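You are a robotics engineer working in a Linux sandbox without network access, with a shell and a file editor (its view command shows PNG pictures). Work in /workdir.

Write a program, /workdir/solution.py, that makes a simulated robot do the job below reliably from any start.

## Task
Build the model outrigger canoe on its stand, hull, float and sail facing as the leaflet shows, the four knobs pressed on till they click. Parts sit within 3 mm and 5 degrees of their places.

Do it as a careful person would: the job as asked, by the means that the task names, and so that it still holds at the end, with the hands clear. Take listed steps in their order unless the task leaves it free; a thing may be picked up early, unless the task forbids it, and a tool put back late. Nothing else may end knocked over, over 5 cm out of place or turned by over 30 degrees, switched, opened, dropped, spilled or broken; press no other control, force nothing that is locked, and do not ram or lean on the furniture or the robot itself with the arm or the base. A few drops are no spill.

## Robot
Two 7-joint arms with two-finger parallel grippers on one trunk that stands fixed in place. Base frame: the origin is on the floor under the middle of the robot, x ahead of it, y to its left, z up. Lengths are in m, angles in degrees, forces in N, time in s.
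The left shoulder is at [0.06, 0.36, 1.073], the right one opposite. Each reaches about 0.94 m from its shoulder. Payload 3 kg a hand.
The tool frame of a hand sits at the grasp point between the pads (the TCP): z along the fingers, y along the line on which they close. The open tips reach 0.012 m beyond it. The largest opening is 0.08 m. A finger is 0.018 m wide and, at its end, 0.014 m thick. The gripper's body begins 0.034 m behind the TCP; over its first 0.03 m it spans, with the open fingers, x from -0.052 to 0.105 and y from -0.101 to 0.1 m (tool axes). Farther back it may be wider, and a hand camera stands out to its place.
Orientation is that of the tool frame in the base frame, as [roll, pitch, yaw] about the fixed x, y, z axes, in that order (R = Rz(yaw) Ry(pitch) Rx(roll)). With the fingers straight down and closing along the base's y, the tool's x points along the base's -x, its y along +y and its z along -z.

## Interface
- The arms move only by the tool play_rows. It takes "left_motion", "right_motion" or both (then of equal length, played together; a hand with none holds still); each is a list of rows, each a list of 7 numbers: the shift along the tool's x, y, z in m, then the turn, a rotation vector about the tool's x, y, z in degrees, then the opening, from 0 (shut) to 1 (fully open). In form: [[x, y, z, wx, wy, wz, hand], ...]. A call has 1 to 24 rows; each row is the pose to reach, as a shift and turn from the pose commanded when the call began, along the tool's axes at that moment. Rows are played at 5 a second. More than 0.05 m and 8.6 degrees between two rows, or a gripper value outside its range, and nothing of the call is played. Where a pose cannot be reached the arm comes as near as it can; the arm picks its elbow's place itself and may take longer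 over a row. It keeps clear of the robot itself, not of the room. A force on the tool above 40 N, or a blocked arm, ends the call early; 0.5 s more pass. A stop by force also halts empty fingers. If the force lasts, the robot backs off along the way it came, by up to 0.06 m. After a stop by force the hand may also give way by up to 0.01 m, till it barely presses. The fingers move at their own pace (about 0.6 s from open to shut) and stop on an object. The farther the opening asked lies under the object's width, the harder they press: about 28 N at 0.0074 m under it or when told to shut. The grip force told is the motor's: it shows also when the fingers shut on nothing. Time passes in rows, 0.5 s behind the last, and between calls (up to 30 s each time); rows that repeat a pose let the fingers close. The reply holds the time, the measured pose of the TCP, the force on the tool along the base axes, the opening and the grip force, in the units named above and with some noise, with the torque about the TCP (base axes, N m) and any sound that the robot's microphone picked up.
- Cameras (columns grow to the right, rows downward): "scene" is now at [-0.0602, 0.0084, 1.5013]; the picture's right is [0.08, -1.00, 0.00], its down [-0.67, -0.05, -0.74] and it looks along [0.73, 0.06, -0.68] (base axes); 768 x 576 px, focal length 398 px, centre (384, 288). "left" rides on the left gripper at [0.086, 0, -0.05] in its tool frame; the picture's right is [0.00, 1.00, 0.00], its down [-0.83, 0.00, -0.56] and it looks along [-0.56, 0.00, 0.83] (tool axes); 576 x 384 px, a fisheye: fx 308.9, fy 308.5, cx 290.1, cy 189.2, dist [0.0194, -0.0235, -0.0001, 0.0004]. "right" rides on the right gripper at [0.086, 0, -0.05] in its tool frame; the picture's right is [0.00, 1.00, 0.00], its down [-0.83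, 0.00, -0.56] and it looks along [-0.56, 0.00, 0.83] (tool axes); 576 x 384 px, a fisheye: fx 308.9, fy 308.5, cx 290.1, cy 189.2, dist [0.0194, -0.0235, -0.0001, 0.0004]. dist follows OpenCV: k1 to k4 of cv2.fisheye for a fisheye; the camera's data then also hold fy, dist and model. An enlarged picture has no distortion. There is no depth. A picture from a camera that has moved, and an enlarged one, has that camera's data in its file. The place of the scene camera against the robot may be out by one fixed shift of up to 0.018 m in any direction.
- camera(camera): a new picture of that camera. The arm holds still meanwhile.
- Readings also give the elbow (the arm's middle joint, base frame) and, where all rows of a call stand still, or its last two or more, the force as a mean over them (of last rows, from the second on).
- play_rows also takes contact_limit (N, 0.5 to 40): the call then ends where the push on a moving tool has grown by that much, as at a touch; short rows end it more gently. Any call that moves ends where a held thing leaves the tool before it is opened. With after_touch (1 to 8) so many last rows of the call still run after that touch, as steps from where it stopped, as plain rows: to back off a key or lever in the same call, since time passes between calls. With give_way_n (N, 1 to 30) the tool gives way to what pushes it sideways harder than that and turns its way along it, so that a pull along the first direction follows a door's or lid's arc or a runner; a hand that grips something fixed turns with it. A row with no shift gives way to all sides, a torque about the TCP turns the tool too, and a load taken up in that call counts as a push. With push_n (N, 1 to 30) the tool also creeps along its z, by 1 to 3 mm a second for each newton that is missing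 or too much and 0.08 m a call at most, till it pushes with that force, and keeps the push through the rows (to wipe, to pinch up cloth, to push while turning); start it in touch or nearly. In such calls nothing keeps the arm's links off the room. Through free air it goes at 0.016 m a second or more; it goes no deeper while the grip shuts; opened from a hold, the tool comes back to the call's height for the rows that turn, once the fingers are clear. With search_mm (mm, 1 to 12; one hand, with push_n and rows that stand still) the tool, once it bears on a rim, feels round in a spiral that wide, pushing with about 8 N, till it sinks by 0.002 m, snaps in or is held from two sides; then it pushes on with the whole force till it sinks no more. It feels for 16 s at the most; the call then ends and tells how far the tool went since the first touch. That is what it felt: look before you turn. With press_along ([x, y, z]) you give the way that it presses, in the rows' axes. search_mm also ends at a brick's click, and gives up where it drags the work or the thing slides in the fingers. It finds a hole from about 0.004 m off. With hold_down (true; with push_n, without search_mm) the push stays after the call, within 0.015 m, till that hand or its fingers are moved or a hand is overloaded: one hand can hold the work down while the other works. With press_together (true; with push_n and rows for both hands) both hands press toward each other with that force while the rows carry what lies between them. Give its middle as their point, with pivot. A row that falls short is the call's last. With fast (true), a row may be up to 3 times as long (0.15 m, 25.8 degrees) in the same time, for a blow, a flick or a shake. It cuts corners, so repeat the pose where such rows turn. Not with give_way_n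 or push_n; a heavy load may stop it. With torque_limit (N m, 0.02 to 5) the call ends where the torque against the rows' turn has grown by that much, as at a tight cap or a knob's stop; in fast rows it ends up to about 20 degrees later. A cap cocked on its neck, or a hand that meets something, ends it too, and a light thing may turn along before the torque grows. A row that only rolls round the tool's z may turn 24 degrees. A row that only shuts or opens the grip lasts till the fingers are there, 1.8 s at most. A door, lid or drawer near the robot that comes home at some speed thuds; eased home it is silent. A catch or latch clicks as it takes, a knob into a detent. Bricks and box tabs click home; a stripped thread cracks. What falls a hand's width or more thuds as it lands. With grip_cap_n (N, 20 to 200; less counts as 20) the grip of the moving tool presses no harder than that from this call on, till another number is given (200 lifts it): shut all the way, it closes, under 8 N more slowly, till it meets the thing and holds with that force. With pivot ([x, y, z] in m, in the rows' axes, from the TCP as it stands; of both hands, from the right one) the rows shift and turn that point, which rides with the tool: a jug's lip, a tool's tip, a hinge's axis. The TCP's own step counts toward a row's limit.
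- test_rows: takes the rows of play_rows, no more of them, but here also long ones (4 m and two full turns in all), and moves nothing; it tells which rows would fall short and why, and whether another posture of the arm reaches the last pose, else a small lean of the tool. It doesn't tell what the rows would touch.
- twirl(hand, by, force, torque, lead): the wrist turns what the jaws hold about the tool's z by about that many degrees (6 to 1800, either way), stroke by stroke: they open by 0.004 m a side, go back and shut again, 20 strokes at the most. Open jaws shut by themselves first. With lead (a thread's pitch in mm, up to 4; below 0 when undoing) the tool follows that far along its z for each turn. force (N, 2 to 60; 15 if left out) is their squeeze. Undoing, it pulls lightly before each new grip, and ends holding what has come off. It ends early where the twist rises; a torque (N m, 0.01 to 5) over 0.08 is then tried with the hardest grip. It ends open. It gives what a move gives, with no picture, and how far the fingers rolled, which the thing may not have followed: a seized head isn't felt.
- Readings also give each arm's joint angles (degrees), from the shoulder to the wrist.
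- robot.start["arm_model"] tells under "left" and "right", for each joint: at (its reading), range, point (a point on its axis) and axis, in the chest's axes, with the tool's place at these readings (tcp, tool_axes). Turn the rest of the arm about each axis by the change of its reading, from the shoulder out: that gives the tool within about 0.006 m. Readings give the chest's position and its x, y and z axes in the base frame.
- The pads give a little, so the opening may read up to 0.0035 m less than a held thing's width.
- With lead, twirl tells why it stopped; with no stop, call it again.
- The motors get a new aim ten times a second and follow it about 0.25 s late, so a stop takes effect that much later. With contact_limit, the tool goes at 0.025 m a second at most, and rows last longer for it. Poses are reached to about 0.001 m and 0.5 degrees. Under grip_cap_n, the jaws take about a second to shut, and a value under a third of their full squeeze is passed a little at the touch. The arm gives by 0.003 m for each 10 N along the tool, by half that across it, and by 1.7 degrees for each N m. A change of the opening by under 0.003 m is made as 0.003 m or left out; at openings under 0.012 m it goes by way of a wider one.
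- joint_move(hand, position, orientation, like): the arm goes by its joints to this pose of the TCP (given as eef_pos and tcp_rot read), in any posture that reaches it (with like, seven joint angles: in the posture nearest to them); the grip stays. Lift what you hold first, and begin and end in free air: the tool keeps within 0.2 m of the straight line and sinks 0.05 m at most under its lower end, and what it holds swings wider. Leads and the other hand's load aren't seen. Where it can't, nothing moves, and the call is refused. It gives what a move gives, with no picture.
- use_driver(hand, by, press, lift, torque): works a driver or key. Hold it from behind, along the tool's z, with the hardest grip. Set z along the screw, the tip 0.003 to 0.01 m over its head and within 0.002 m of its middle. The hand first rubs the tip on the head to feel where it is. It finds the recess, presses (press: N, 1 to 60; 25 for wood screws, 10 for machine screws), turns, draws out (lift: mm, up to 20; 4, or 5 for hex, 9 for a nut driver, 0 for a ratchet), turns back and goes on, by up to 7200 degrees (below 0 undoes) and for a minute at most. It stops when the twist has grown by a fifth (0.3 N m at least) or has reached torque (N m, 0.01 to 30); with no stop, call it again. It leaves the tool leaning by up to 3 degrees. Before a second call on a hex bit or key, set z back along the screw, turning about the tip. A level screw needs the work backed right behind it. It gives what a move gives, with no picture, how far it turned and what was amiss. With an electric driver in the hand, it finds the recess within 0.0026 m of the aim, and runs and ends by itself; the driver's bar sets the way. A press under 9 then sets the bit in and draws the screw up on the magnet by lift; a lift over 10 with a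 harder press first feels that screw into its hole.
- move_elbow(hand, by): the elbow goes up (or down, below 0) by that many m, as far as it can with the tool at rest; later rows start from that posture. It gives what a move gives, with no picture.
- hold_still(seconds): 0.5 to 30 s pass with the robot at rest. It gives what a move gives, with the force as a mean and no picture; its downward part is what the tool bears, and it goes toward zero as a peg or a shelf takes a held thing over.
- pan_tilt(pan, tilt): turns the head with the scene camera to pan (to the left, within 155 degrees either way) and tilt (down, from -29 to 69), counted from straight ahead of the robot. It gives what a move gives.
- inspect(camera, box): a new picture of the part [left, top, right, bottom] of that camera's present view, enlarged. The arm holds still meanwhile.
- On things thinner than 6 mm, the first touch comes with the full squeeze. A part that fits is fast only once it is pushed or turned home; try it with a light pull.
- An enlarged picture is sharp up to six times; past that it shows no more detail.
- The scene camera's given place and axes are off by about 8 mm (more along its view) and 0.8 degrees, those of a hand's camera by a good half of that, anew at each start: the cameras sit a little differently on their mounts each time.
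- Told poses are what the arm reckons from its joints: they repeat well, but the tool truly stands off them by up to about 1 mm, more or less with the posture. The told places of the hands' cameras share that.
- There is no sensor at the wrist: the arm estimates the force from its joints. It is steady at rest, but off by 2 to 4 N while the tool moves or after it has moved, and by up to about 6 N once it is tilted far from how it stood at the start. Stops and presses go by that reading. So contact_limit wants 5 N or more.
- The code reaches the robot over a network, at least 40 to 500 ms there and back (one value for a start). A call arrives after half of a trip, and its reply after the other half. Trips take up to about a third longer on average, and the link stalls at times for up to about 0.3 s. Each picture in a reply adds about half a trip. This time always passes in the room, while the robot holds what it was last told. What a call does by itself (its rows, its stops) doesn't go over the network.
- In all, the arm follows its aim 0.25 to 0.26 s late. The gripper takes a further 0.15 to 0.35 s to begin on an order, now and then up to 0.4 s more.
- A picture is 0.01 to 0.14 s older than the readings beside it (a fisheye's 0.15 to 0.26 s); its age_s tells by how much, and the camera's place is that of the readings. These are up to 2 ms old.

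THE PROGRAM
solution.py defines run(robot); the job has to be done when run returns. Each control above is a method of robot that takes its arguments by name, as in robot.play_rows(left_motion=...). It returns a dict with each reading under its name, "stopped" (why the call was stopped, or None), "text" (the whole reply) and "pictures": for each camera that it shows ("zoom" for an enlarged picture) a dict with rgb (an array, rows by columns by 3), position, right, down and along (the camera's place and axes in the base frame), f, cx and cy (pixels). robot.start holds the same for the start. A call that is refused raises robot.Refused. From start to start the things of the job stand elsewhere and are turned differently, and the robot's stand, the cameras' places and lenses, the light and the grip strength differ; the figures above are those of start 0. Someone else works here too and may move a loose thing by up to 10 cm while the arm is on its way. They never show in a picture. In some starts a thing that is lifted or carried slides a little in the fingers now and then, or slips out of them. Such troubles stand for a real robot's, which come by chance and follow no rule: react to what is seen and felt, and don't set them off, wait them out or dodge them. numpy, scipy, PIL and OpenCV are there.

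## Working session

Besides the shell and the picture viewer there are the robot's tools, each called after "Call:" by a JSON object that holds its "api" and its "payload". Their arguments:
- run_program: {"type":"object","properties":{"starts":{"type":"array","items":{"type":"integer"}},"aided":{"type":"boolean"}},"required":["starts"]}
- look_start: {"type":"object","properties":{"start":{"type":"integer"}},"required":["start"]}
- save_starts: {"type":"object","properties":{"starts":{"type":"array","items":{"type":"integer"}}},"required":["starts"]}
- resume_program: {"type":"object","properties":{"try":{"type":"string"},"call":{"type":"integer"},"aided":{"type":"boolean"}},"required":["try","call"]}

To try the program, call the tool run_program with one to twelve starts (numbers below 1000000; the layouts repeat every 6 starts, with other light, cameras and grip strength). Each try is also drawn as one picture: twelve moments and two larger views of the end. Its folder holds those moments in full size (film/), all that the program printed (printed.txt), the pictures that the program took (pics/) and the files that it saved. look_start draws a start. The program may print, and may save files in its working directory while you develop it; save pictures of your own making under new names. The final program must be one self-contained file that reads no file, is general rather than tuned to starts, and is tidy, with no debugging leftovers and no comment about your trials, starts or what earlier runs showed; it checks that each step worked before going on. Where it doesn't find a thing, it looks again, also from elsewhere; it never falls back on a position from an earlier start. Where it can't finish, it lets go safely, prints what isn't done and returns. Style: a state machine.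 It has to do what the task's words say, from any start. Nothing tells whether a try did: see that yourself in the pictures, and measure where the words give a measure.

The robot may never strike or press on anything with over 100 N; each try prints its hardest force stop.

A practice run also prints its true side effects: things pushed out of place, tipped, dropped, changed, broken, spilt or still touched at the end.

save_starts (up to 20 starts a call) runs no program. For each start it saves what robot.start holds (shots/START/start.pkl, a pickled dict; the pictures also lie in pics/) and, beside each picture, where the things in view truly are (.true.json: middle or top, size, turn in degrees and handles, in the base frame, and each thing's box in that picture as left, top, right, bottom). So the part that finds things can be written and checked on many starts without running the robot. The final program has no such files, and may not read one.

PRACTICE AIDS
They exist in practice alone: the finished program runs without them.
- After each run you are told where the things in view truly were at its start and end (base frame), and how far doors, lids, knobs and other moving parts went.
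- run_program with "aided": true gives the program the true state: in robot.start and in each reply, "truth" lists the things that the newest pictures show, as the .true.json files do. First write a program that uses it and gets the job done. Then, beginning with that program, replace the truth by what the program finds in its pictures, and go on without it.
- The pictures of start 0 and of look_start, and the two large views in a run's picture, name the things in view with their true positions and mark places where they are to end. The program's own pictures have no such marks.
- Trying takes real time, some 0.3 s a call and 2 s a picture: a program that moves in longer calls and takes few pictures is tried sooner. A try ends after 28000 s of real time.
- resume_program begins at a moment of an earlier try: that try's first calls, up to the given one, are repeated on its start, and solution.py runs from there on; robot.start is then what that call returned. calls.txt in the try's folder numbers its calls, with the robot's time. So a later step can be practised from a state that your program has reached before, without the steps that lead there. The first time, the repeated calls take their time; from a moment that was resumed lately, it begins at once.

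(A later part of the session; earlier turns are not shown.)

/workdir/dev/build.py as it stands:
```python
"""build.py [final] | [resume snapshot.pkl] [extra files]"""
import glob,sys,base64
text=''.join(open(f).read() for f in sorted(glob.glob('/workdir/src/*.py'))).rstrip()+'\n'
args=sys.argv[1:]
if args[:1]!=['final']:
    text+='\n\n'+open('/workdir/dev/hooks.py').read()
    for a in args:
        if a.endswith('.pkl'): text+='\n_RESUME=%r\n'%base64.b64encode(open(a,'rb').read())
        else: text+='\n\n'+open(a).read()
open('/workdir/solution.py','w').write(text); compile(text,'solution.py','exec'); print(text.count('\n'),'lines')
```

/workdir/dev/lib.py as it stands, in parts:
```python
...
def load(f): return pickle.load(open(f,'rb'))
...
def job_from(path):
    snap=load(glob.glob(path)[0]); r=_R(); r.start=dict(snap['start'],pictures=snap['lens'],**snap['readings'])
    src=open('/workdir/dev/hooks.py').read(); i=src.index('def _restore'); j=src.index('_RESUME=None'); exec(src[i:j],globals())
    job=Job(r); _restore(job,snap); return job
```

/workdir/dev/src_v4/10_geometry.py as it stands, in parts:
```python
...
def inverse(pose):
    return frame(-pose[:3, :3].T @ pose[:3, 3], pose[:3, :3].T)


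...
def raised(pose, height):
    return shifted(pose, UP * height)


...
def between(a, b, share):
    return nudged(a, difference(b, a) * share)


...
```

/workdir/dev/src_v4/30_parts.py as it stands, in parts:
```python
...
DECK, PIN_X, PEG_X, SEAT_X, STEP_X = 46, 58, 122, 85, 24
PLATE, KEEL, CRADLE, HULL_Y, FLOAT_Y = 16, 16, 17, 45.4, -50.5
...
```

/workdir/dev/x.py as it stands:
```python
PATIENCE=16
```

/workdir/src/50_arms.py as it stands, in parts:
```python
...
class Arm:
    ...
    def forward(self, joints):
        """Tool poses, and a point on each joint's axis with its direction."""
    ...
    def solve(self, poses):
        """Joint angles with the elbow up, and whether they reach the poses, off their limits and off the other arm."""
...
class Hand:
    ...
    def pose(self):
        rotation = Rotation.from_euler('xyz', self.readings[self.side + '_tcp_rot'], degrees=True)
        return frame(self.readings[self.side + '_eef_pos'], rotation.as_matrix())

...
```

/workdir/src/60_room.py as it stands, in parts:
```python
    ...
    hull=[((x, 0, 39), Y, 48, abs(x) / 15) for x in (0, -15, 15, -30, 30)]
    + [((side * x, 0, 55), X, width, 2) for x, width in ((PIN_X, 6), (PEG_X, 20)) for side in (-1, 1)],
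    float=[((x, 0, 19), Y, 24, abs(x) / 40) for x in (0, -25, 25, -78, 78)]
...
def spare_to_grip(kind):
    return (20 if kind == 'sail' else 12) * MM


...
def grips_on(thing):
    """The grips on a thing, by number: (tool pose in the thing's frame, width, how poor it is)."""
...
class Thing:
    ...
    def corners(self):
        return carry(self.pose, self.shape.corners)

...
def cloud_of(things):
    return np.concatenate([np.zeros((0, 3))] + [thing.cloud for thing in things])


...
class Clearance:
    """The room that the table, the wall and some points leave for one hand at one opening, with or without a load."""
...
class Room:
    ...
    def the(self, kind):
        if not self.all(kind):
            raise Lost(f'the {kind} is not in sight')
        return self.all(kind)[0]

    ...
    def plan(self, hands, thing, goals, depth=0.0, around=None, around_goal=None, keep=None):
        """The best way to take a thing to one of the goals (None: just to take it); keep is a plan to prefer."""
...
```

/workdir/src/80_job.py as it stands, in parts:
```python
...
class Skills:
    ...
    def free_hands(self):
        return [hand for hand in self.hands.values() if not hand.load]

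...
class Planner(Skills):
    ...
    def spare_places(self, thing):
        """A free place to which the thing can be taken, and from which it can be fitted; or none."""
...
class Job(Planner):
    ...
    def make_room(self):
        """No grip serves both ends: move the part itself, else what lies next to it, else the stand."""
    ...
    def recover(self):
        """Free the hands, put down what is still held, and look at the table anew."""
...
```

```bash
cd /workdir && cat > /tmp/t.py <<'EOF'
import sys; sys.path.insert(0,'/workdir/dev')
from lib import *
f=sorted(glob.glob('runs/045_start44/s*make_room.pkl'))[-1]
job=job_from(f); room=job.room; hull=room.the('hull')
print(hull.pose, hull.corners[:,2].min(), HULL_Y, FLOAT_Y, PIN_X, PEG_X, DECK, CRADLE)
g=grips_on(hull); print(len(g))
import collections
C=collections.Counter()
for n,(grip,w,c) in g.items():
    T=hull.pose@grip
    for h in job.hands.values():
        ok=h.arm.solve(T[None])[1][0]
        if not ok: C['unreach']+=1; continue
        cl=Clearance(room,h,w+spare_to_grip('hull'),cloud_of(room.things))
        gaps=cl.gaps([raised(T,r) for r in (0,0.015,0.03,0.045)],cl.boxes,cl.points)
        own=Clearance(room,h,w+spare_to_grip('hull'),hull.cloud); g2=own.gaps([T],own.boxes,own.points)
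        if gaps.min()>-0.004: print(h.side,(T[:3,3]*1e3).round(),w,T[:3,2].round(2),(gaps.min(0)*1e3).round(1),(g2.min()*1e3).round(1))
        C['blocked' if gaps.min()<0 else 'ok']+=1
print(C)
print(room.plan(job.free_hands(),hull,[None]))
EOF
python3 /tmp/t.py | tail -40; sed -n 1,110p src/30_parts.py | grep -n -i -A28 "def stand\|def hull"
```

```text
right [610. 199. 793.] 0.02 [ 0.42 -0.01 -0.91] [17.  17.  17.  17.  17.  15.  -0.5  7.2 10.3 -0.7  7.  12. ] -0.7
right [610. 199. 796.] 0.02 [ 0.42 -0.01 -0.91] [17.  17.  17.  17.  17.  15.  -0.7  7.7 11.6 -0.7  8.1 14.2] -0.7
left [611. 199. 790.] 0.02 [ 0.29 -0.01 -0.96] [17.  17.  17.  17.  17.  15.  -0.7  4.4  6.7 -0.7  4.4  7.4] -0.7
right [611. 199. 790.] 0.02 [ 0.29 -0.01 -0.96] [17.  17.  17.  17.  17.  15.  -0.7  4.4  6.7 -0.7  4.4  7.4] -0.7
left [611. 199. 793.] 0.02 [ 0.29 -0.01 -0.96] [17.  17.  17.  17.  17.  15.  -0.7  5.4  7.2 -0.7  5.   9.4] -0.7
right [611. 199. 793.] 0.02 [ 0.29 -0.01 -0.96] [17.  17.  17.  17.  17.  15.  -0.7  5.4  7.2 -0.7  5.   9.4] -0.7
left [611. 199. 796.] 0.02 [ 0.29 -0.01 -0.96] [17.  17.  17.  17.  17.  15.  -0.7  5.7  8.6 -0.3  6.1 11.8] -0.7
right [611. 199. 796.] 0.02 [ 0.29 -0.01 -0.96] [17.  17.  17.  17.  17.  15.  -0.7  5.7  8.6 -0.3  6.1 11.8] -0.7
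left [611. 199. 791.] 0.02 [ 0.16 -0.   -0.99] [16.  17.  17.  17.  17.  15.  -0.7  2.7  3.8 -0.7  2.4  4.5] -0.7
right [611. 199. 791.] 0.02 [ 0.16 -0.   -0.99] [16.  17.  17.  17.  17.  15.  -0.7  2.7  3.8 -0.7  2.4  4.5] -0.7
left [611. 199. 794.] 0.02 [ 0.16 -0.   -0.99] [17.  17.  17.  17.  17.  15.  -0.7  3.4  4.1 -0.6  3.1  6.9] -0.7
right [611. 199. 794.] 0.02 [ 0.16 -0.   -0.99] [17.  17.  17.  17.  17.  15.  -0.7  3.4  4.1 -0.6  3.1  6.9] -0.7
left [611. 199. 797.] 0.02 [ 0.16 -0.   -0.99] [17.  17.  17.  17.  17.  15.  -0.1  3.8  5.7 -0.7  4.1  9.5] -0.7
right [611. 199. 797.] 0.02 [ 0.16 -0.   -0.99] [17.  17.  17.  17.  17.  15.  -0.1  3.8  5.7 -0.7  4.1  9.5] -0.7
left [612. 199. 791.] 0.02 [ 0.02 -0.   -1.  ] [13.7 17.  17.  17.  17.  15.  -0.7  1.2  1.  -0.7  0.8  1.7] -0.7
right [612. 199. 791.] 0.02 [ 0.02 -0.   -1.  ] [13.7 17.  17.  17.  17.  15.  -0.7  1.2  1.  -0.7  0.8  1.7] -0.7
left [612. 199. 794.] 0.02 [ 0.02 -0.   -1.  ] [16.7 17.  17.  17.  17.  15.  -0.5  1.4  1.  -0.7  1.4  4.5] -0.7
right [612. 199. 794.] 0.02 [ 0.02 -0.   -1.  ] [16.7 17.  17.  17.  17.  15.  -0.5  1.4  1.  -0.7  1.4  4.5] -0.7
left [612. 199. 797.] 0.02 [ 0.02 -0.   -1.  ] [17.  17.  17.  17.  17.  15.  -0.4  2.2  2.7 -0.1  2.2  7.4] -0.4
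right [612. 199. 797.] 0.02 [ 0.02 -0.   -1.  ] [17.  17.  17.  17.  17.  15.  -0.4  2.2  2.7 -0.1  2.2  7.4] -0.4
left [612. 199. 791.] 0.02 [-0.12  0.   -0.99] [11.9 17.  17.  17.  17.  15.  -0.7 -0.6 -2.  -0.7 -0.9 -0.2] -2.0
left [612. 199. 794.] 0.02 [-0.12  0.   -0.99] [14.8 17.  17.  17.  17.  15.   0.  -0.2 -1.8 -0.1 -0.2  2.5] -1.8
left [612. 199. 797.] 0.02 [-0.12  0.   -0.99] [17.  17.  17.  17.  17.  15.   0.5  0.6 -0.1  0.6  0.6  5.5] -0.1
left [613. 199. 790.] 0.02 [-0.26  0.   -0.97] [10.3 17.  17.  17.  17.  15.  -0.6 -1.  -2.  -0.6 -1.  -1. ] -2.0
left [613. 199. 793.] 0.02 [-0.26  0.   -0.97] [13.2 17.  17.  17.  17.  15.   0.2 -1.  -2.   0.1 -1.   1.1] -2.0
left [613. 199. 796.] 0.02 [-0.26  0.   -0.97] [16.1 17.  17.  17.  17.  15.   0.8 -1.  -1.8  0.8 -1.   3.9] -1.8
left [613. 199. 790.] 0.02 [-0.39  0.01 -0.92] [ 7.  17.  16.3 17.  17.  15.  -0.7 -1.  -2.  -0.7 -1.  -2. ] -2.0
left [613. 199. 793.] 0.02 [-0.39  0.01 -0.92] [ 9.8 17.  17.  17.  17.  15.  -0.7 -1.  -2.  -0.7 -1.  -0.5] -2.0
left [613. 199. 796.] 0.02 [-0.39  0.01 -0.92] [12.5 17.  17.  17.  17.  15.  -0.4 -1.  -2.  -0.4 -1.   2.1] -2.0
left [614. 199. 790.] 0.02 [-0.52  0.01 -0.86] [ 3.2 14.1 12.4 17.  17.  15.  -0.7 -1.  -2.  -0.7 -1.  -2. ] -2.0
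left [614. 199. 793.] 0.02 [-0.52  0.01 -0.86] [ 6.  16.7 15.  17.  17.  15.  -0.7 -1.  -2.  -0.7 -1.  -1.3] -2.0
left [614. 199. 796.] 0.02 [-0.52  0.01 -0.86] [ 8.9 17.  17.  17.  17.  15.  -0.6 -1.  -2.  -0.7 -1.   0.4] -2.0
left [614. 199. 790.] 0.02 [-0.63  0.01 -0.78] [-0.3 10.5  8.9 17.  17.  15.  -0.7 -1.  -2.  -0.7 -1.  -2. ] -2.0
left [614. 199. 793.] 0.02 [-0.63  0.01 -0.78] [ 2.2 12.9 11.2 17.  17.  15.  -0.7 -1.  -2.  -0.7 -1.  -2. ] -2.0
left [614. 199. 796.] 0.02 [-0.63  0.01 -0.78] [ 4.5 15.2 13.5 17.  17.  15.  -0.7 -1.  -2.  -0.7 -1.  -1.1] -2.0
left [615. 199. 789.] 0.02 [-0.73  0.01 -0.68] [-3.   7.   5.9 17.  17.  15.  -0.7 -1.  -2.  -0.7 -1.  -2. ] -3.0
left [615. 199. 792.] 0.02 [-0.73  0.01 -0.68] [-1.9  9.1  7.5 17.  17.  15.  -0.7 -1.  -2.  -0.7 -1.  -2. ] -2.0
left [615. 199. 795.] 0.02 [-0.73  0.01 -0.68] [ 0.6 11.1  9.5 17.  17.  15.  -0.7 -1.  -2.  -0.7 -1.  -2. ] -2.0
Counter({'blocked': 458, 'unreach': 78})
None
7:def stand_shape():
8-    shape = Shape()
9-    shape.loft([at_height(rectangle(span(260 - bevel), span(160 - bevel)), z)
10-                for z, bevel in ((0, 0), (PLATE - 1.5, 0), (PLATE, 3.2))], 'grey', crease=50)
11-    for y, inner, outer in ((45.8, (103.2, 24.1), (112, 34.5)), (-50.2, (83, 21.7), (92, 32.7))):
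12-        cradle = shape.box(span(outer[0]), span(outer[1], y), (PLATE, 21.8), 'grey')
13-        shape.rim(at_height(rectangle(span(inner[0]), span(inner[1], y)), 21.8), UP, cradle)
14-    return shape.finish()
15-
16-
17-def add_pin(shape, x):
18-    shape.lathe(x, 0, [(DECK, 3.05), (62, 3.05), (64, 1.75)], 'tan', crease=50)
19-
20-
21:def hull_shape():
22-    shape, deck = Shape(), 45.5
23-    stations = [(100, 24.2, 7), (125, 22, 9.6), (145, 17.45, 13.6), (165, 11.6, 21.9), (185, 4.2, 35.4)]
24-    stations = [(-x, width, bottom) for x, width, bottom in stations[::-1]] + stations
25-    angles = np.linspace(0, np.pi, 13)
26-    section = list(zip(np.sign(np.cos(angles)) * np.abs(np.cos(angles)) ** 0.62, np.abs(np.sin(angles)) ** 0.62))
27-    body = shape.loft([[(x, width * a, deck - (deck - bottom) * b) for a, b in section]
28-                       for x, width, bottom in stations], 'brown', crease=45)
29-    for x in ((-94.5, -75.7), (75.7, 94.5), (-50.5, 8), (40, 50.5)):
30-        shape.rim(at_height(rectangle(x, span(31.8)), deck), UP, body)
31-    shape.rim(at_height(rectangle(span(10.8, STEP_X), span(10.8)), deck), UP, body)
32-    shape.box((8, 40), span(31.8), (40, deck - 0.2), 'red', drawn=False)
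33-    shape.box(span(99.7), span(21.4), (0, KEEL), 'brown')
34-    for side in (-1, 1):
35-        shape.box(span(20, side * 122.2), span(8), (deck, 56.4), 'tan')
36-        add_pin(shape, side * PIN_X)
37-    return shape.finish()
38-
39-
40-def float_shape():
41-    shape = Shape()
42-    stations = [(-125.3, 3.4, 21.8), (-109.2, 7.9, 20.3), (-89.2, 11.3, 19), (-70, 12.1, 18.9), (70, 12.1, 18.9),
43-                (88.7, 11.4, 20.8), (107.9, 8.1, 27.8), (125.3, 3.5, 38.6)]
44-    rings = np.array([[(x, y, z + rise) for y, rise in circle(0, 0, radius, 12)] for x, radius, z in stations])
45-    body = shape.loft(rings, 'tan', convex=False, crease=50)
46-    shape.blocks[-2:] = [(corners, 'red', solid) for corners, _, solid in shape.blocks[-2:]]
47-    shape.rim(rings[5], unit(rings[5] + np.roll(rings[5], -1, 0) - 2 * rings[5].mean(0)), body)
48-    shape.box(span(79.8), span(19.4), (0, KEEL), 'tan')
49-    for side in (-1, 1):
```

```bash
cd /workdir && sed -i 's/+ \[((side \* x, 0, 55), X, width, 2) for x, width/+ [((side * x, 0, 57), X, width, 2) for x, width/' src/60_room.py && python3 /tmp/t.py | (head -8; echo ...; tail -3); cat >> /tmp/t.py <<'EOF'
print([p for p in job.spare_places(hull)])
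EOF
python3 /tmp/t.py | tail -6
```

```text
[[ 0.02  -0.22  -0.975  0.663]
 [ 1.     0.004  0.02   0.076]
 [-0.    -0.975  0.22   0.774]
 [ 0.     0.     0.     1.   ]] 0.7573649116032891 45.4 -50.5 58 122 46 17
268
left [603.  19. 790.] 0.006 [ 0.75 -0.02 -0.66] [17.  17.  17.  17.  17.  15.   0.  14.  14.4  0.  14.3 14.6] 0.0
right [603.  19. 790.] 0.006 [ 0.75 -0.02 -0.66] [17.  17.  17.  17.  17.  15.   0.  14.  14.4  0.  14.3 14.6] 0.0
left [603.  19. 793.] 0.006 [ 0.75 -0.02 -0.66] [17.  17.  17.  17.  17.  15.   1.1 14.9 16.   1.1 15.  16.1] 1.1
...
       [ 0.237,  0.   ,  0.972, -0.004],
       [ 0.972,  0.   , -0.237,  0.058],
       [ 0.   ,  0.   ,  0.   ,  1.   ]]), width=0.02, goal=0, cost=np.float64(2.138433168442696), choice=('left', np.int64(2370), 0))
       [ 0.972,  0.   , -0.237,  0.058],
       [ 0.   ,  0.   ,  0.   ,  1.   ]]), width=0.02, goal=0, cost=np.float64(2.138433168442696), choice=('left', np.int64(2370), 0))
[array([[ 0.02 , -1.   ,  0.   ,  0.673],
       [ 1.   ,  0.02 ,  0.   ,  0.076],
       [ 0.   ,  0.   ,  1.   ,  0.757],
       [ 0.   ,  0.   ,  0.   ,  1.   ]])]
```

```bash
cd /workdir && f=$(ls runs/045_start44/s*make_room.pkl | sed -n 2p); echo $f; ls runs/045_start44/s*.pkl | head -40 | tr '\n' ' '
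```

```text
runs/045_start44/s0327_make_room.pkl
runs/045_start44/s0248_choose.pkl runs/045_start44/s0248_pick_aside.pkl runs/045_start44/s0266_put_down.pkl runs/045_start44/s0273_look_again.pkl runs/045_start44/s0275_choose.pkl runs/045_start44/s0275_pick_aside.pkl runs/045_start44/s0288_put_down.pkl runs/045_start44/s0297_look_again.pkl runs/045_start44/s0299_choose.pkl runs/045_start44/s0299_make_room.pkl runs/045_start44/s0299_pick_aside.pkl runs/045_start44/s0315_put_down.pkl runs/045_start44/s0325_look_again.pkl runs/045_start44/s0327_choose.pkl runs/045_start44/s0327_make_room.pkl runs/045_start44/s0327_recover.pkl runs/045_start44/s0328_review.pkl runs/045_start44/s0347_choose.pkl runs/045_start44/s0347_make_room.pkl runs/045_start44/s0347_recover.pkl runs/045_start44/s0347_review.pkl runs/045_start44/s0361_choose.pkl runs/045_start44/s0361_make_room.pkl runs/045_start44/s0361_recover.pkl runs/045_start44/s0361_review.pkl runs/045_start44/s0375_choose.pkl runs/045_start44/s0375_make_room.pkl runs/045_start44/s0375_recover.pkl runs/045_start44/s0375_review.pkl runs/045_start44/s0389_choose.pkl runs/045_start44/s0389_make_room.pkl runs/045_start44/s0389_recover.pkl runs/045_start44/s0389_review.pkl runs/045_start44/s0403_choose.pkl runs/045_start44/s0403_make_room.pkl runs/045_start44/s0403_recover.pkl runs/045_start44/s0403_review.pkl runs/045_start44/s0417_choose.pkl runs/045_start44/s0417_make_room.pkl runs/045_start44/s0417_recover.pkl 
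```

```bash
cd /workdir && python3 dev/build.py runs/045_start44/s0327_choose.pkl dev/x.py
```

```text
2434 lines
```

Call:
{"api": "resume_program", "payload": {"try": "045_start44", "call": 327}}

```text
start 44: the program ran to its end; ended at 662 s after 68 calls; force stops 1, the hardest at 40 N; side effects: none; picture: runs/046_start44/film.png
truly, at the start (base frame, m): canoe stand middle [0.812, 0.076, 0.751], turned -86.0 degrees; canoe hull middle [0.673, 0.027, 0.772], turned -91.0 degrees; outrigger float middle [0.95, 0.273, 0.772], turned 5.0 degrees; canoe sail middle [0.861, -0.256, 0.859], turned 171.0 degrees; deck cover middle [0.785, 0.361, 0.763], turned 176.0 degrees; canoe seat middle [0.65, 0.298, 0.749], turned -108.0 degrees; cross boom middle [0.805, -0.115, 0.745], turned -2.0 degrees; deck cover middle [0.894, 0.451, 0.763], turned 29.0 degrees; canoe seat middle [0.66, 0.367, 0.749], turned -65.0 degrees; cross boom middle [0.828, -0.168, 0.745], turned 6.0 degrees; boom knob middle [0.622, -0.21, 0.747], turned -152.0 degrees; boom knob middle [0.708, -0.278, 0.747], turned -169.0 degrees; boom knob middle [0.613, -0.061, 0.747], turned -162.0 degrees; boom knob middle [0.672, -0.232, 0.747], turned 158.0 degrees; mast holder middle [0.8, -0.246, 0.756], turned 171.0 degrees
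truly, at the end (base frame, m): canoe stand middle [0.625, 0.075, 0.751], turned -89.0 degrees; canoe hull middle [0.799, 0.383, 0.774], turned 47.0 degrees; outrigger float middle [0.675, -0.374, 0.772], turned 2.0 degrees; canoe sail middle [0.861, -0.256, 0.859], turned 171.0 degrees; deck cover middle [0.777, 0.03, 0.763], turned 80.0 degrees; canoe seat middle [0.65, 0.451, 0.749], turned -179.0 degrees; cross boom middle [0.805, -0.115, 0.745], turned -2.0 degrees; deck cover middle [0.894, 0.451, 0.764], turned 29.0 degrees; canoe seat middle [0.66, 0.367, 0.749], turned -65.0 degrees; cross boom middle [0.828, -0.168, 0.745], turned 6.0 degrees; boom knob middle [0.622, -0.21, 0.747], turned -152.0 degrees; boom knob middle [0.708, -0.278, 0.747], turned -169.0 degrees; boom knob middle [0.625, -0.275, 0.747], turned 45.0 degrees; boom knob middle [0.672, -0.232, 0.747], turned 158.0 degrees
Trouble: the left arm was stopped: stopped in row 2 (left hand): the force on the tool passed its limit at 40 N (the readings are from after the stop); the commanded pose is now the measured one
Trouble: the left arm was stopped: it fell short
Trouble: the left arm was stopped: it fell short
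Trouble: the left arm was stopped: it fell short
Trouble: the left arm was stopped: it fell short
Trouble: the left arm was stopped: it fell short
Trouble: the left arm was stopped: it fell short
Trouble: the left arm was stopped: it fell short
Trouble: the left arm was stopped: it fell short
Trouble: the left arm was stopped: it fell short
Trouble: the left arm was stopped: it fell short
Not done: hull, float, bow cover, stern cover, bow seat, stern seat, bow boom, stern boom, bow knob of the hull, stern knob of the hull, bow knob of the float, stern knob of the float, sail
```

```bash
cd /workdir && cut -c1-200 runs/046_start44/log.txt | head -120
```

```text
== choose hull (call 327, 0s cpu)
== pick_aside hull (call 327, 5s cpu)
c328 550.5 play_rows r 6  [ 501.9 -373.7  887. ] yaw 174 F [0.  0.6 0.6] w 28.3 g 0 j3 2 j7 -165 ey -0.36 
c329 552.5 play_rows r 6  [ 482.9 -370.4  924.4] yaw 134 F [-0.6  0.5  1.1] w 28.3 g 0 j3 6 j7 -120 ey -0.35 
c330 555.1 play_rows r 6  [ 463.5 -368.2  962.4] yaw 94 F [1.4 1.5 0.8] w 28.3 g 0 j3 10 j7 -88 ey -0.35 
c331 557.1 play_rows r 7  [ 445.  -364.8 1000. ] yaw 53 F [1.1 0.9 1.4] w 28.3 g 0 j3 12 j7 -55 ey -0.33 
c332 559.0 play_rows r 6  [ 426.3 -360.4 1037.4] yaw 13 F [1.  0.1 0.4] w 28.3 g 0 j3 17 j7 -21 ey -0.31 
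c333 560.3 joint_move r   [ 426.5 -360.7 1036.8] yaw 13 F [ 1.3 -0.8  1.2] w 28.3 g 0 j3 0 j7 -13 ey -0.36 
c334 561.6 play_rows r 3  [ 419.7 -360.1 1049.9] yaw -0 F [ 2.  -0.8  0.8] w 28.3 g 0 j3 3 j7 -1 ey -0.35 
c335 564.2 play_rows l 6  [ 481.5  467.7 1021.1] yaw -37 F [-0.6  1.3  1.7] w 18.2 g 0 j3 -3 j7 -44 ey 0.37 
c336 566.2 play_rows l 7  [513.4 383.6 989.8] yaw -72 F [-1.   1.4  1.2] w 18.2 g 0 j3 4 j7 -59 ey 0.36 
c337 568.1 play_rows l 6  [544.9 302.  960. ] yaw -109 F [-2.2  0.3  1.3] w 18.2 g 0 j3 9 j7 -70 ey 0.34 
c338 570.2 play_rows l 7  [574.5 217.6 930.7] yaw -145 F [-2.3  0.5  0.8] w 18.2 g 0 j3 11 j7 -73 ey 0.33 
c339 572.0 play_rows l 6  [606.  135.7 900.2] yaw 179 F [-2.6  0.6 -0.6] w 18.2 g 0 j3 10 j7 -60 ey 0.32 
c340 573.4 play_rows l 2  [606.4 134.8 835.8] yaw 179 F [-2.5  0.1 -0.5] w 18.2 g 0 j3 12 j7 -47 ey 0.31 
c342 view 1 left f=269
   fit hull q 0.83 p 0.84 c 0.70 n 408 d [ 0.44 -0.68 -0.77  0.05  0.03 -0.2 ] at [663.5  75.2 773.7] 88.6 [-55.9   1.3]
c343 576.7 play_rows l 1  [606.4 134.4 814. ] yaw 179 F [-2.8  0.4 -0.3] w 18.2 g 0 j3 12 j7 -45 ey 0.31 
c345 view 2 left f=262
   fit hull q 0.85 p 0.85 c 0.65 n 412 d [-0.28  0.   -0.39  0.14  0.31  0.09] at [663.2  75.2 773.3] 88.7 [-55.8   1.2]
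c346 579.6 play_rows l 2  [606.5 134.4 800.9] yaw 179 F [-3.  -0.3 -0.2] w 18.2 g 0 j3 12 j7 -43 ey 0.31 
c347 580.6 play_rows l 2  [605.8 134.  790. ] yaw 178 F [-4.1 -1.2  0.1] w 18.2 g 0 j3 13 j7 -42 ey 0.31 
c348 582.1 play_rows l 2  [606.2 135.2 790.4] yaw 178 F [-4.7 -0.9 -0.6] w 5.6 g 29 j3 13 j7 -42 ey 0.31 
== roll_up hull (call 348, 8s cpu)
c349 583.7 play_rows l 5  [620.1 134.  805.6] yaw 179 F [-4.8  1.   2. ] w 5.6 g 29 j3 21 j7 -115 ey 0.34 
c350 584.7 play_rows l 5  [620.8 134.2 806.2] yaw 179 F [-1.3 -0.1  0.5] w 5.6 g 29 j3 22 j7 -116 ey 0.34 stops so far: 1, the hardest at 40 N | stopped in row 2 (left hand): the force on the tool pas
c351 585.5 play_rows l 1  [620.5 134.5 806. ] yaw 178 F [-1.9  0.5 -0.5] w 5.6 g 29 j3 21 j7 -116 ey 0.34 stops so far: 1, the hardest at 40 N
SAY Trouble: the left arm was stopped: stopped in row 2 (left hand): the force on the tool passed its limit at 40 N (the readings are from after the stop); the commanded pose is now the measured one
== recover hull (call 351, 8s cpu)
c352 587.2 play_rows l 5  [620.4 134.2 845.5] yaw 178 F [-1.5  1.4 -2.5] w 5.6 g 28 j3 26 j7 -121 ey 0.35 stops so far: 1, the hardest at 40 N
== put_down hull (call 352, 8s cpu)
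c353 594.8 play_rows l 12  [633.5 193.  878.9] yaw -131 F [-1.1  0.4 -2.4] w 5.6 g 29 j3 28 j7 -100 ey 0.36 stops so far: 1, the hardest at 40 N
c354 596.0 joint_move l   [633.4 194.2 878.9] yaw -131 F [-0.1  0.1 -2.2] w 5.6 g 29 j3 15 j7 -106 ey 0.33 stops so far: 1, the hardest at 40 N
c355 597.3 joint_move l   [633.  193.8 878.8] yaw -131 F [-0.8  1.3 -1.8] w 5.6 g 29 j3 0 j7 -112 ey 0.30 stops so far: 1, the hardest at 40 N
c356 600.3 play_rows l 12  [651.8 270.4 869.7] yaw -63 F [-0.9  0.7 -2.1] w 5.6 g 30 j3 2 j7 -83 ey 0.34 stops so far: 1, the hardest at 40 N
c357 602.8 play_rows l 8  [663.  323.3 863.4] yaw -17 F [-3.   0.6 -1.3] w 5.6 g 29 j3 15 j7 -84 ey 0.35 stops so far: 1, the hardest at 40 N
c358 605.2 play_rows l 8  [747.2 342.4 822. ] yaw 0 F [-2.9 -0.2 -2.2] w 5.6 g 29 j3 10 j7 -120 ey 0.34 stops so far: 1, the hardest at 40 N
c360 view 3 left f=240
   fit hull q 0.36 p 0.29 c -0.16 n 406 d [ 2.95  1.2   1.56  0.68 -1.87 -0.52] at [752.5 402.2 761.9] -90.3 [-2.1 -0.4]
   fit hull q 0.47 p 0.42 c -0.04 n 426 d [ 3.14 -1.39  8.82 -0.54 -2.06 -3.17] at [752.7 399.6 769.2] -93.0 [-2.2  0.8]
   fit hull q 0.44 p 0.42 c -0.06 n 409 d [10.74 -3.72  5.64 -1.93 -1.31 -9.52] at [760.3 397.2 766. ] -99.3 [-1.3  2.3]
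c361 608.8 play_rows l 3  [748.3 342.  808.4] yaw 0 F [-2.2  0.3 -1.6] w 5.6 g 29 j3 7 j7 -119 ey 0.33 stops so far: 1, the hardest at 40 N
c362 610.2 play_rows l 4 {'contact_limit': 8} [748.3 342.2 802.1] yaw 0 F [-1.5  0.4 -2. ] w 5.6 g 29 j3 6 j7 -118 ey 0.33 stops so far: 1, the hardest at 40 N
c363 611.7 play_rows l 2  [748.3 342.1 802.2] yaw 0 F [-1.2 -0.2 -0.5] w 13.5 g 0 j3 6 j7 -118 ey 0.33 stops so far: 1, the hardest at 40 N
c364 613.3 play_rows l 5  [748.7 342.8 842.3] yaw 0 F [-1.9  0.2 -0.6] w 13.5 g 0 j3 17 j7 -120 ey 0.36 stops so far: 1, the hardest at 40 N
== look_again hull (call 364, 13s cpu)
c365 616.1 play_rows l 3  [748.6 342.4 860. ] yaw -0 F [-1.9  0.4 -0.7] w 79.7 g 0 j3 20 j7 -156 ey 0.37 left hand out of reach, approached as far as the arm can: row 2 (row 2: joint 6 at its end (1 i
c366 617.4 play_rows l 2  [748.7 341.9 842.9] yaw -0 F [-2.5 -0.2 -0.2] w 79.7 g 0 j3 9 j7 -147 ey 0.35 stops so far: 1, the hardest at 40 N
SAY Trouble: the left arm was stopped: it fell short
== recover hull (call 366, 14s cpu)
c367 619.0 play_rows l 5  [748.4 343.  882.7] yaw -0 F [-1.9 -0.3 -1. ] w 79.7 g 0 j3 14 j7 -148 ey 0.36 stops so far: 1, the hardest at 40 N
== review hull (call 367, 14s cpu)
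c368 621.2 play_rows l 3  [747.8 342.3 897.9] yaw 0 F [-1.9  1.2 -0.8] w 0.0 g 23 j3 11 j7 -166 ey 0.36 left hand out of reach, approached as far as the arm can: row 2 (row 2: joint 5, 6 at its end (1
c369 622.2 play_rows l 1  [748.9 343.7 883.2] yaw -0 F [-2.8  1.1 -0.5] w 0.0 g 22 j3 7 j7 -162 ey 0.36 stops so far: 1, the hardest at 40 N
SAY Trouble: the left arm was stopped: it fell short
== recover hull (call 369, 15s cpu)
c370 623.8 play_rows l 5  [748.  343.1 923. ] yaw -0 F [-3.1  0.3 -1.3] w 0.0 g 23 j3 15 j7 -156 ey 0.37 stops so far: 1, the hardest at 40 N
== review hull (call 370, 15s cpu)
c371 626.3 play_rows l 6  [673.2 323.1 995.1] yaw -0 F [-1.5 -0.2 -0.9] w 0.0 g 23 j3 14 j7 -163 ey 0.36 left hand out of reach, approached as far as the arm can: row 4 (row 4: joint 5, 6 at its end (
c372 627.6 play_rows l 3  [747.2 343.3 923.7] yaw 0 F [-2.6  0.7 -0.9] w 0.0 g 22 j3 20 j7 -149 ey 0.37 stops so far: 1, the hardest at 40 N
SAY Trouble: the left arm was stopped: it fell short
== recover hull (call 372, 16s cpu)
c373 629.2 play_rows l 5  [747.3 343.4 963.3] yaw 0 F [-1.9  0.4 -1. ] w 0.0 g 23 j3 25 j7 -151 ey 0.38 stops so far: 1, the hardest at 40 N
== review hull (call 373, 16s cpu)
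c374 631.4 play_rows l 6  [ 698.9  330.8 1000.2] yaw 0 F [-3.5 -0.6 -0.9] w 0.0 g 22 j3 14 j7 -163 ey 0.36 left hand out of reach, approached as far as the arm can: row 2 (row 2: joint 5, 6 at its end
c375 632.5 play_rows l 2  [746.7 343.3 963.6] yaw 0 F [-2.6 -0.3 -1.5] w 0.0 g 23 j3 21 j7 -156 ey 0.38 stops so far: 1, the hardest at 40 N
SAY Trouble: the left arm was stopped: it fell short
== recover hull (call 375, 17s cpu)
c376 634.1 play_rows l 5  [ 746.3  342.9 1003. ] yaw 0 F [-1.9 -0.5 -1.1] w 0.0 g 22 j3 13 j7 -166 ey 0.37 stops so far: 1, the hardest at 40 N
== review hull (call 376, 17s cpu)
c377 636.0 play_rows l 6  [ 737.5  340.8 1006.7] yaw 0 F [-2.3  0.1 -0.9] w 0.0 g 23 j3 13 j7 -165 ey 0.36 left hand out of reach, approached as far as the arm can: row 1 (row 1: joint 5, 6 at its end
c378 637.6 play_rows l 1  [ 745.8  342.9 1002.7] yaw 0 F [-2.1  1.   0.3] w 0.0 g 22 j3 14 j7 -166 ey 0.37 stops so far: 1, the hardest at 40 N
SAY Trouble: the left arm was stopped: it fell short
== recover hull (call 378, 18s cpu)
== review hull (call 378, 18s cpu)
c379 640.1 play_rows l 6  [ 736.   340.4 1006.4] yaw 0 F [-1.4  0.7 -0.3] w 0.0 g 23 j3 14 j7 -165 ey 0.37 left hand out of reach, approached as far as the arm can: row 1 (row 1: joint 5, 6 at its end
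c380 641.7 play_rows l 1  [ 745.5  342.8 1002.1] yaw 0 F [-2.2  1.  -0.1] w 0.0 g 23 j3 14 j7 -165 ey 0.37 stops so far: 1, the hardest at 40 N
SAY Trouble: the left arm was stopped: it fell short
== recover hull (call 380, 19s cpu)
== review hull (call 380, 19s cpu)
c381 644.2 play_rows l 6  [ 736.3  341.2 1005.8] yaw 0 F [-1.5 -0.8 -0.5] w 0.0 g 23 j3 14 j7 -164 ey 0.37 left hand out of reach, approached as far as the arm can: row 1 (row 1: joint 5, 6 at its end
c382 645.1 play_rows l 1  [ 744.9  342.2 1002.4] yaw 0 F [-2.2  0.4 -0.4] w 0.0 g 22 j3 15 j7 -165 ey 0.37 stops so far: 1, the hardest at 40 N
SAY Trouble: the left arm was stopped: it fell short
== recover hull (call 382, 20s cpu)
== review hull (call 382, 20s cpu)
c383 646.8 play_rows l 6  [ 736.1  341.1 1006.2] yaw 0 F [-1.5 -0.3 -0.4] w 0.0 g 23 j3 15 j7 -164 ey 0.37 left hand out of reach, approached as far as the arm can: row 1 (row 1: joint 5, 6 at its end
c384 647.7 play_rows l 1  [ 744.5  341.7 1002.5] yaw 0 F [-3.6  0.3 -0.8] w 0.0 g 23 j3 15 j7 -164 ey 0.37 stops so far: 1, the hardest at 40 N
SAY Trouble: the left arm was stopped: it fell short
== recover hull (call 384, 21s cpu)
== review hull (call 384, 21s cpu)
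c385 649.3 play_rows l 6  [ 735.7  339.  1005.7] yaw 0 F [-2.3  0.4  0.6] w 0.0 g 23 j3 15 j7 -163 ey 0.37 left hand out of reach, approached as far as the arm can: row 1 (row 1: joint 5, 6 at its end
c386 650.2 play_rows l 1  [ 743.8  341.8 1002.6] yaw 0 F [-2.1  0.  -0.5] w 0.0 g 22 j3 16 j7 -164 ey 0.37 stops so far: 1, the hardest at 40 N
SAY Trouble: the left arm was stopped: it fell short
== recover hull (call 386, 21s cpu)
== review hull (call 386, 21s cpu)
c387 651.9 play_rows l 6  [ 735.2  340.  1006.7] yaw 0 F [-1.3  0.4 -0.6] w 0.0 g 23 j3 16 j7 -163 ey 0.37 left hand out of reach, approached as far as the arm can: row 1 (row 1: joint 5, 6 at its end
c388 652.7 play_rows l 1  [ 743.5  341.8 1002.3] yaw 0 F [-2.1  0.4 -0.8] w 0.0 g 23 j3 16 j7 -163 ey 0.37 stops so far: 1, the hardest at 40 N
SAY Trouble: the left arm was stopped: it fell short
== give_up hull (call 388, 22s cpu)
c389 654.1 play_rows l 2  [ 743.3  341.9 1002.2] yaw 0 F [-1.8  0.5 -0.9] w 7.9 g 0 j3 16 j7 -163 ey 0.37 stops so far: 1, the hardest at 40 N
c390 655.4 play_rows l 3  [ 741.4  341.9 1013.9] yaw 0 F [-1.1  0.6 -1.6] w 7.9 g 0 j3 14 j7 -166 ey 0.37 left hand out of reach, approached as far as the arm can: row 3 (row 3: joint 5, 6 at its end 
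c391 657.1 play_rows l 5  [ 724.2  353.7 1015. ] yaw 0 F [-1.4  0.4 -0.7] w 7.9 g 0 j3 15 j7 -167 ey 0.37 left hand out of reach, approached as far as the arm can: row 1 (row 1: joint 5, 6 at its end 
c392 658.1 play_rows l 1  [ 740.7  341.9 1012.5] yaw 0 F [-2.9  0.5 -1. ] w 7.9 g 0 j3 15 j7 -165 ey 0.37 stops so far: 1, the hardest at 40 N
c393 659.4 play_rows r 2  [ 419.5 -360.  1050. ] yaw -0 F [1.2 0.  3.4] w 36.2 g 0 j3 3 j7 -1 ey -0.35 stops so far: 1, the hardest at 40 N
c394 660.6 play_rows r 3  [ 419.5 -360.2 1070.9] yaw -0 F [0.  1.  1.8] w 36.2 g 0 j3 3 j7 -1 ey -0.35 stops so far: 1, the hardest at 40 N
c395 661.8 play_rows r 1  [ 420.5 -360.1 1049.4] yaw 0 F [0.5 0.1 3.7] w 36.2 g 0 j3 3 j7 -1 ey -0.35 stops so far: 1, the hardest at 40 N
SAY Not done: hull, float, bow cover, stern cover, bow seat, stern seat, bow boom, stern boom, bow knob of the hull, stern knob of the hull, bow knob of the float, stern knob of the float, sail
```

View /workdir/runs/046_start44/film.png

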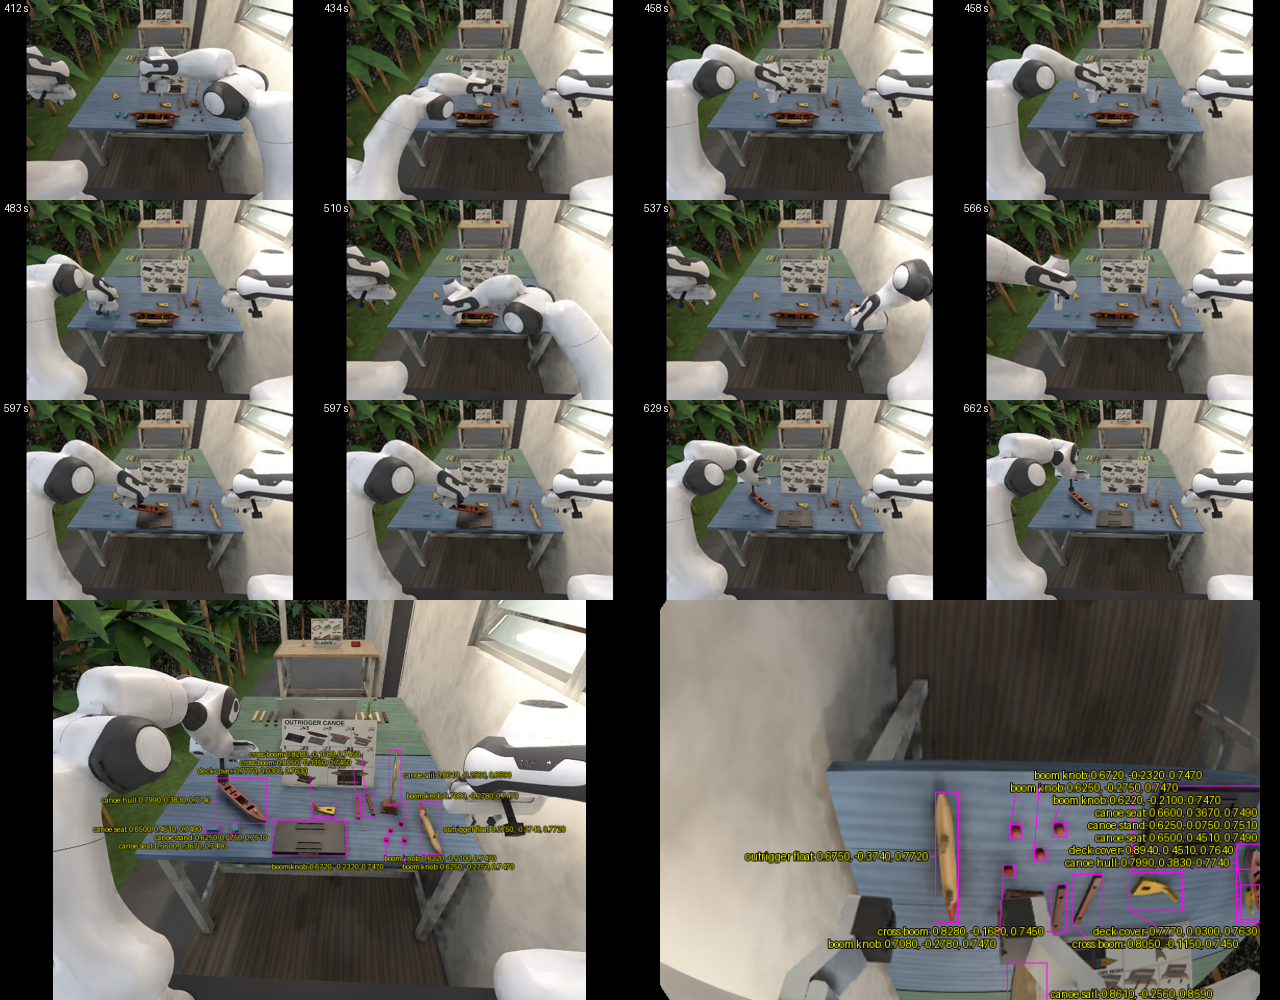

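```bash
cd /workdir && sed -n 50,80p dev/lib.py; cat > /tmp/t.py <<'EOF'
import sys; sys.path.insert(0,'/workdir/dev')
from lib import *
job=job_from('runs/046_start44/s0348_roll_up.pkl'); h=job.hands['left']; arm=h.arm
print(np.degrees(arm.limits).round(), np.degrees(arm.home), np.degrees(h.joints))
hull=job.thing
poses=np.array([between(hull.pose,job.place,s/8) for s in range(0,9)])@inverse(h.load.in_tool)
j,ok=arm.solve(poses); print(np.degrees(j).round(),ok)
for j6 in (-10,0,5,10,15,20,30,45,60):
    q=np.radians([[0,20,0,100,0,j6,0.]]); T,p,a=arm.forward(q)
    J=np.concatenate([np.cross(a,T[:,None,:3,3]-p),0.3*a],2)[0]; J=np.delete(J,2,0)
    print(j6,np.linalg.svd(J)[1].round(3)[-1],(a[0,4]@a[0,6]).round(2))
for f in sorted(glob.glob('runs/046_start44/s03[5-8]*recover.pkl')):
    print(f,np.degrees(job_from(f).hands['left'].joints).round())
EOF
python3 /tmp/t.py; grep -h "row 2: joint" runs/046_start44/log.txt | head -2 | cut -c100-700
```

```text
    d=load(glob.glob(f'/workdir/runs/{run}*')[0]+f'/v{n:03d}.pkl')
    v=View(dict(rgb=cv2.imdecode(d['png'],1),f=d['f'],cx=d['cx'],cy=d['cy']),d['pose'],[(gripper_cover(d['width']),d['tcp'])]); v.d=d; v.fits=[]
    if d.get('balance'): v.balance=d['balance']
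    elif n in(5,6): v.balance=table_tint(v)
    elif n>6:
        key=(run,d['side'])
        if key not in _BAL: _BAL[key]=view_of(run,5 if d['side']=='left' else 6).balance
        v.balance=_BAL[key]
    return v
_BAL={}
def table_tint(v): return v.tint_at(np.array([(x,y,0.74) for x in np.arange(.56,.95,.01) for y in np.arange(-.5,.65,.01)]))
class _R:
    class Refused(Exception): pass
def job_from(path):
    snap=load(glob.glob(path)[0]); r=_R(); r.start=dict(snap['start'],pictures=snap['lens'],**snap['readings'])
    src=open('/workdir/dev/hooks.py').read(); i=src.index('def _restore'); j=src.index('_RESUME=None'); exec(src[i:j],globals())
    job=Job(r); _restore(job,snap); return job
[[-164.  164.]
 [ -99.   99.]
 [-164.  164.]
 [  28.  174.]
 [-164.  164.]
 [ -33.  179.]
 [-209.  119.]] [  6.87   9.85   4.76 108.12  -1.08  62.07  11.77] [   7.9   33.6   12.6  119.7 -128.1   21.   -41.8]
[[  20.   33.    0.  118. -130.   16.  -34.]
 [  17.   33.    0.  118. -102.    8.  -64.]
 [  17.   32.    0.  123.  -54.    7. -111.]
 [  21.   31.    0.  122.  -14.   17. -147.]
 [  22.   33.    0.  114.   -2.   31. -158.]
 [  21.   37.    0.  104.    3.   47. -163.]
 [  19.   43.    0.   91.    6.   62. -165.]
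 [  18.   51.    0.   75.    8.   79. -166.]
 [  17.   65.    0.   51.    9.   99. -166.]] [ True  True  True  True  True  True  True  True  True]
-10 0.005 0.98
0 0.02 1.0
5 0.033 1.0
10 0.046 0.98
15 0.059 0.97
20 0.073 0.94
30 0.1 0.87
45 0.123 0.71
60 0.12 0.5
runs/046_start44/s0351_recover.pkl [  -2.   34.   21.  120.  -56.   18. -116.]
runs/046_start44/s0366_recover.pkl [  -1.   45.    9.   85.  146.  -16. -147.]
runs/046_start44/s0369_recover.pkl [  -1.   42.    7.   83.  162.  -20. -162.]
runs/046_start44/s0372_recover.pkl [  -9.   40.   20.   84.  144.  -25. -149.]
runs/046_start44/s0375_recover.pkl [ -10.   38.   21.   81.  150.  -30. -156.]
runs/046_start44/s0378_recover.pkl [  -6.   35.   14.   77.  163.  -33. -166.]
runs/046_start44/s0380_recover.pkl [  -6.   35.   14.   77.  162.  -33. -165.]
runs/046_start44/s0382_recover.pkl [  -7.   35.   15.   78.  161.  -33. -165.]
runs/046_start44/s0384_recover.pkl [  -7.   35.   15.   78.  161.  -33. -164.]
runs/046_start44/s0386_recover.pkl [  -7.   35.   16.   78.  160.  -33. -164.]
 0.37 left hand out of reach, approached as far as the arm can: row 2 (row 2: joint 6 at its end (1 is at the shoulder); short by 0.014 m and 6.0 degrees) | stops so far: 1, the hardest at 40 N
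0.36 left hand out of reach, approached as far as the arm can: row 2 (row 2: joint 5, 6 at its end (1 is at the shoulder); short by 0.017 m and 8.0 degrees) | stops so far: 1, the hardest at 40 N
```

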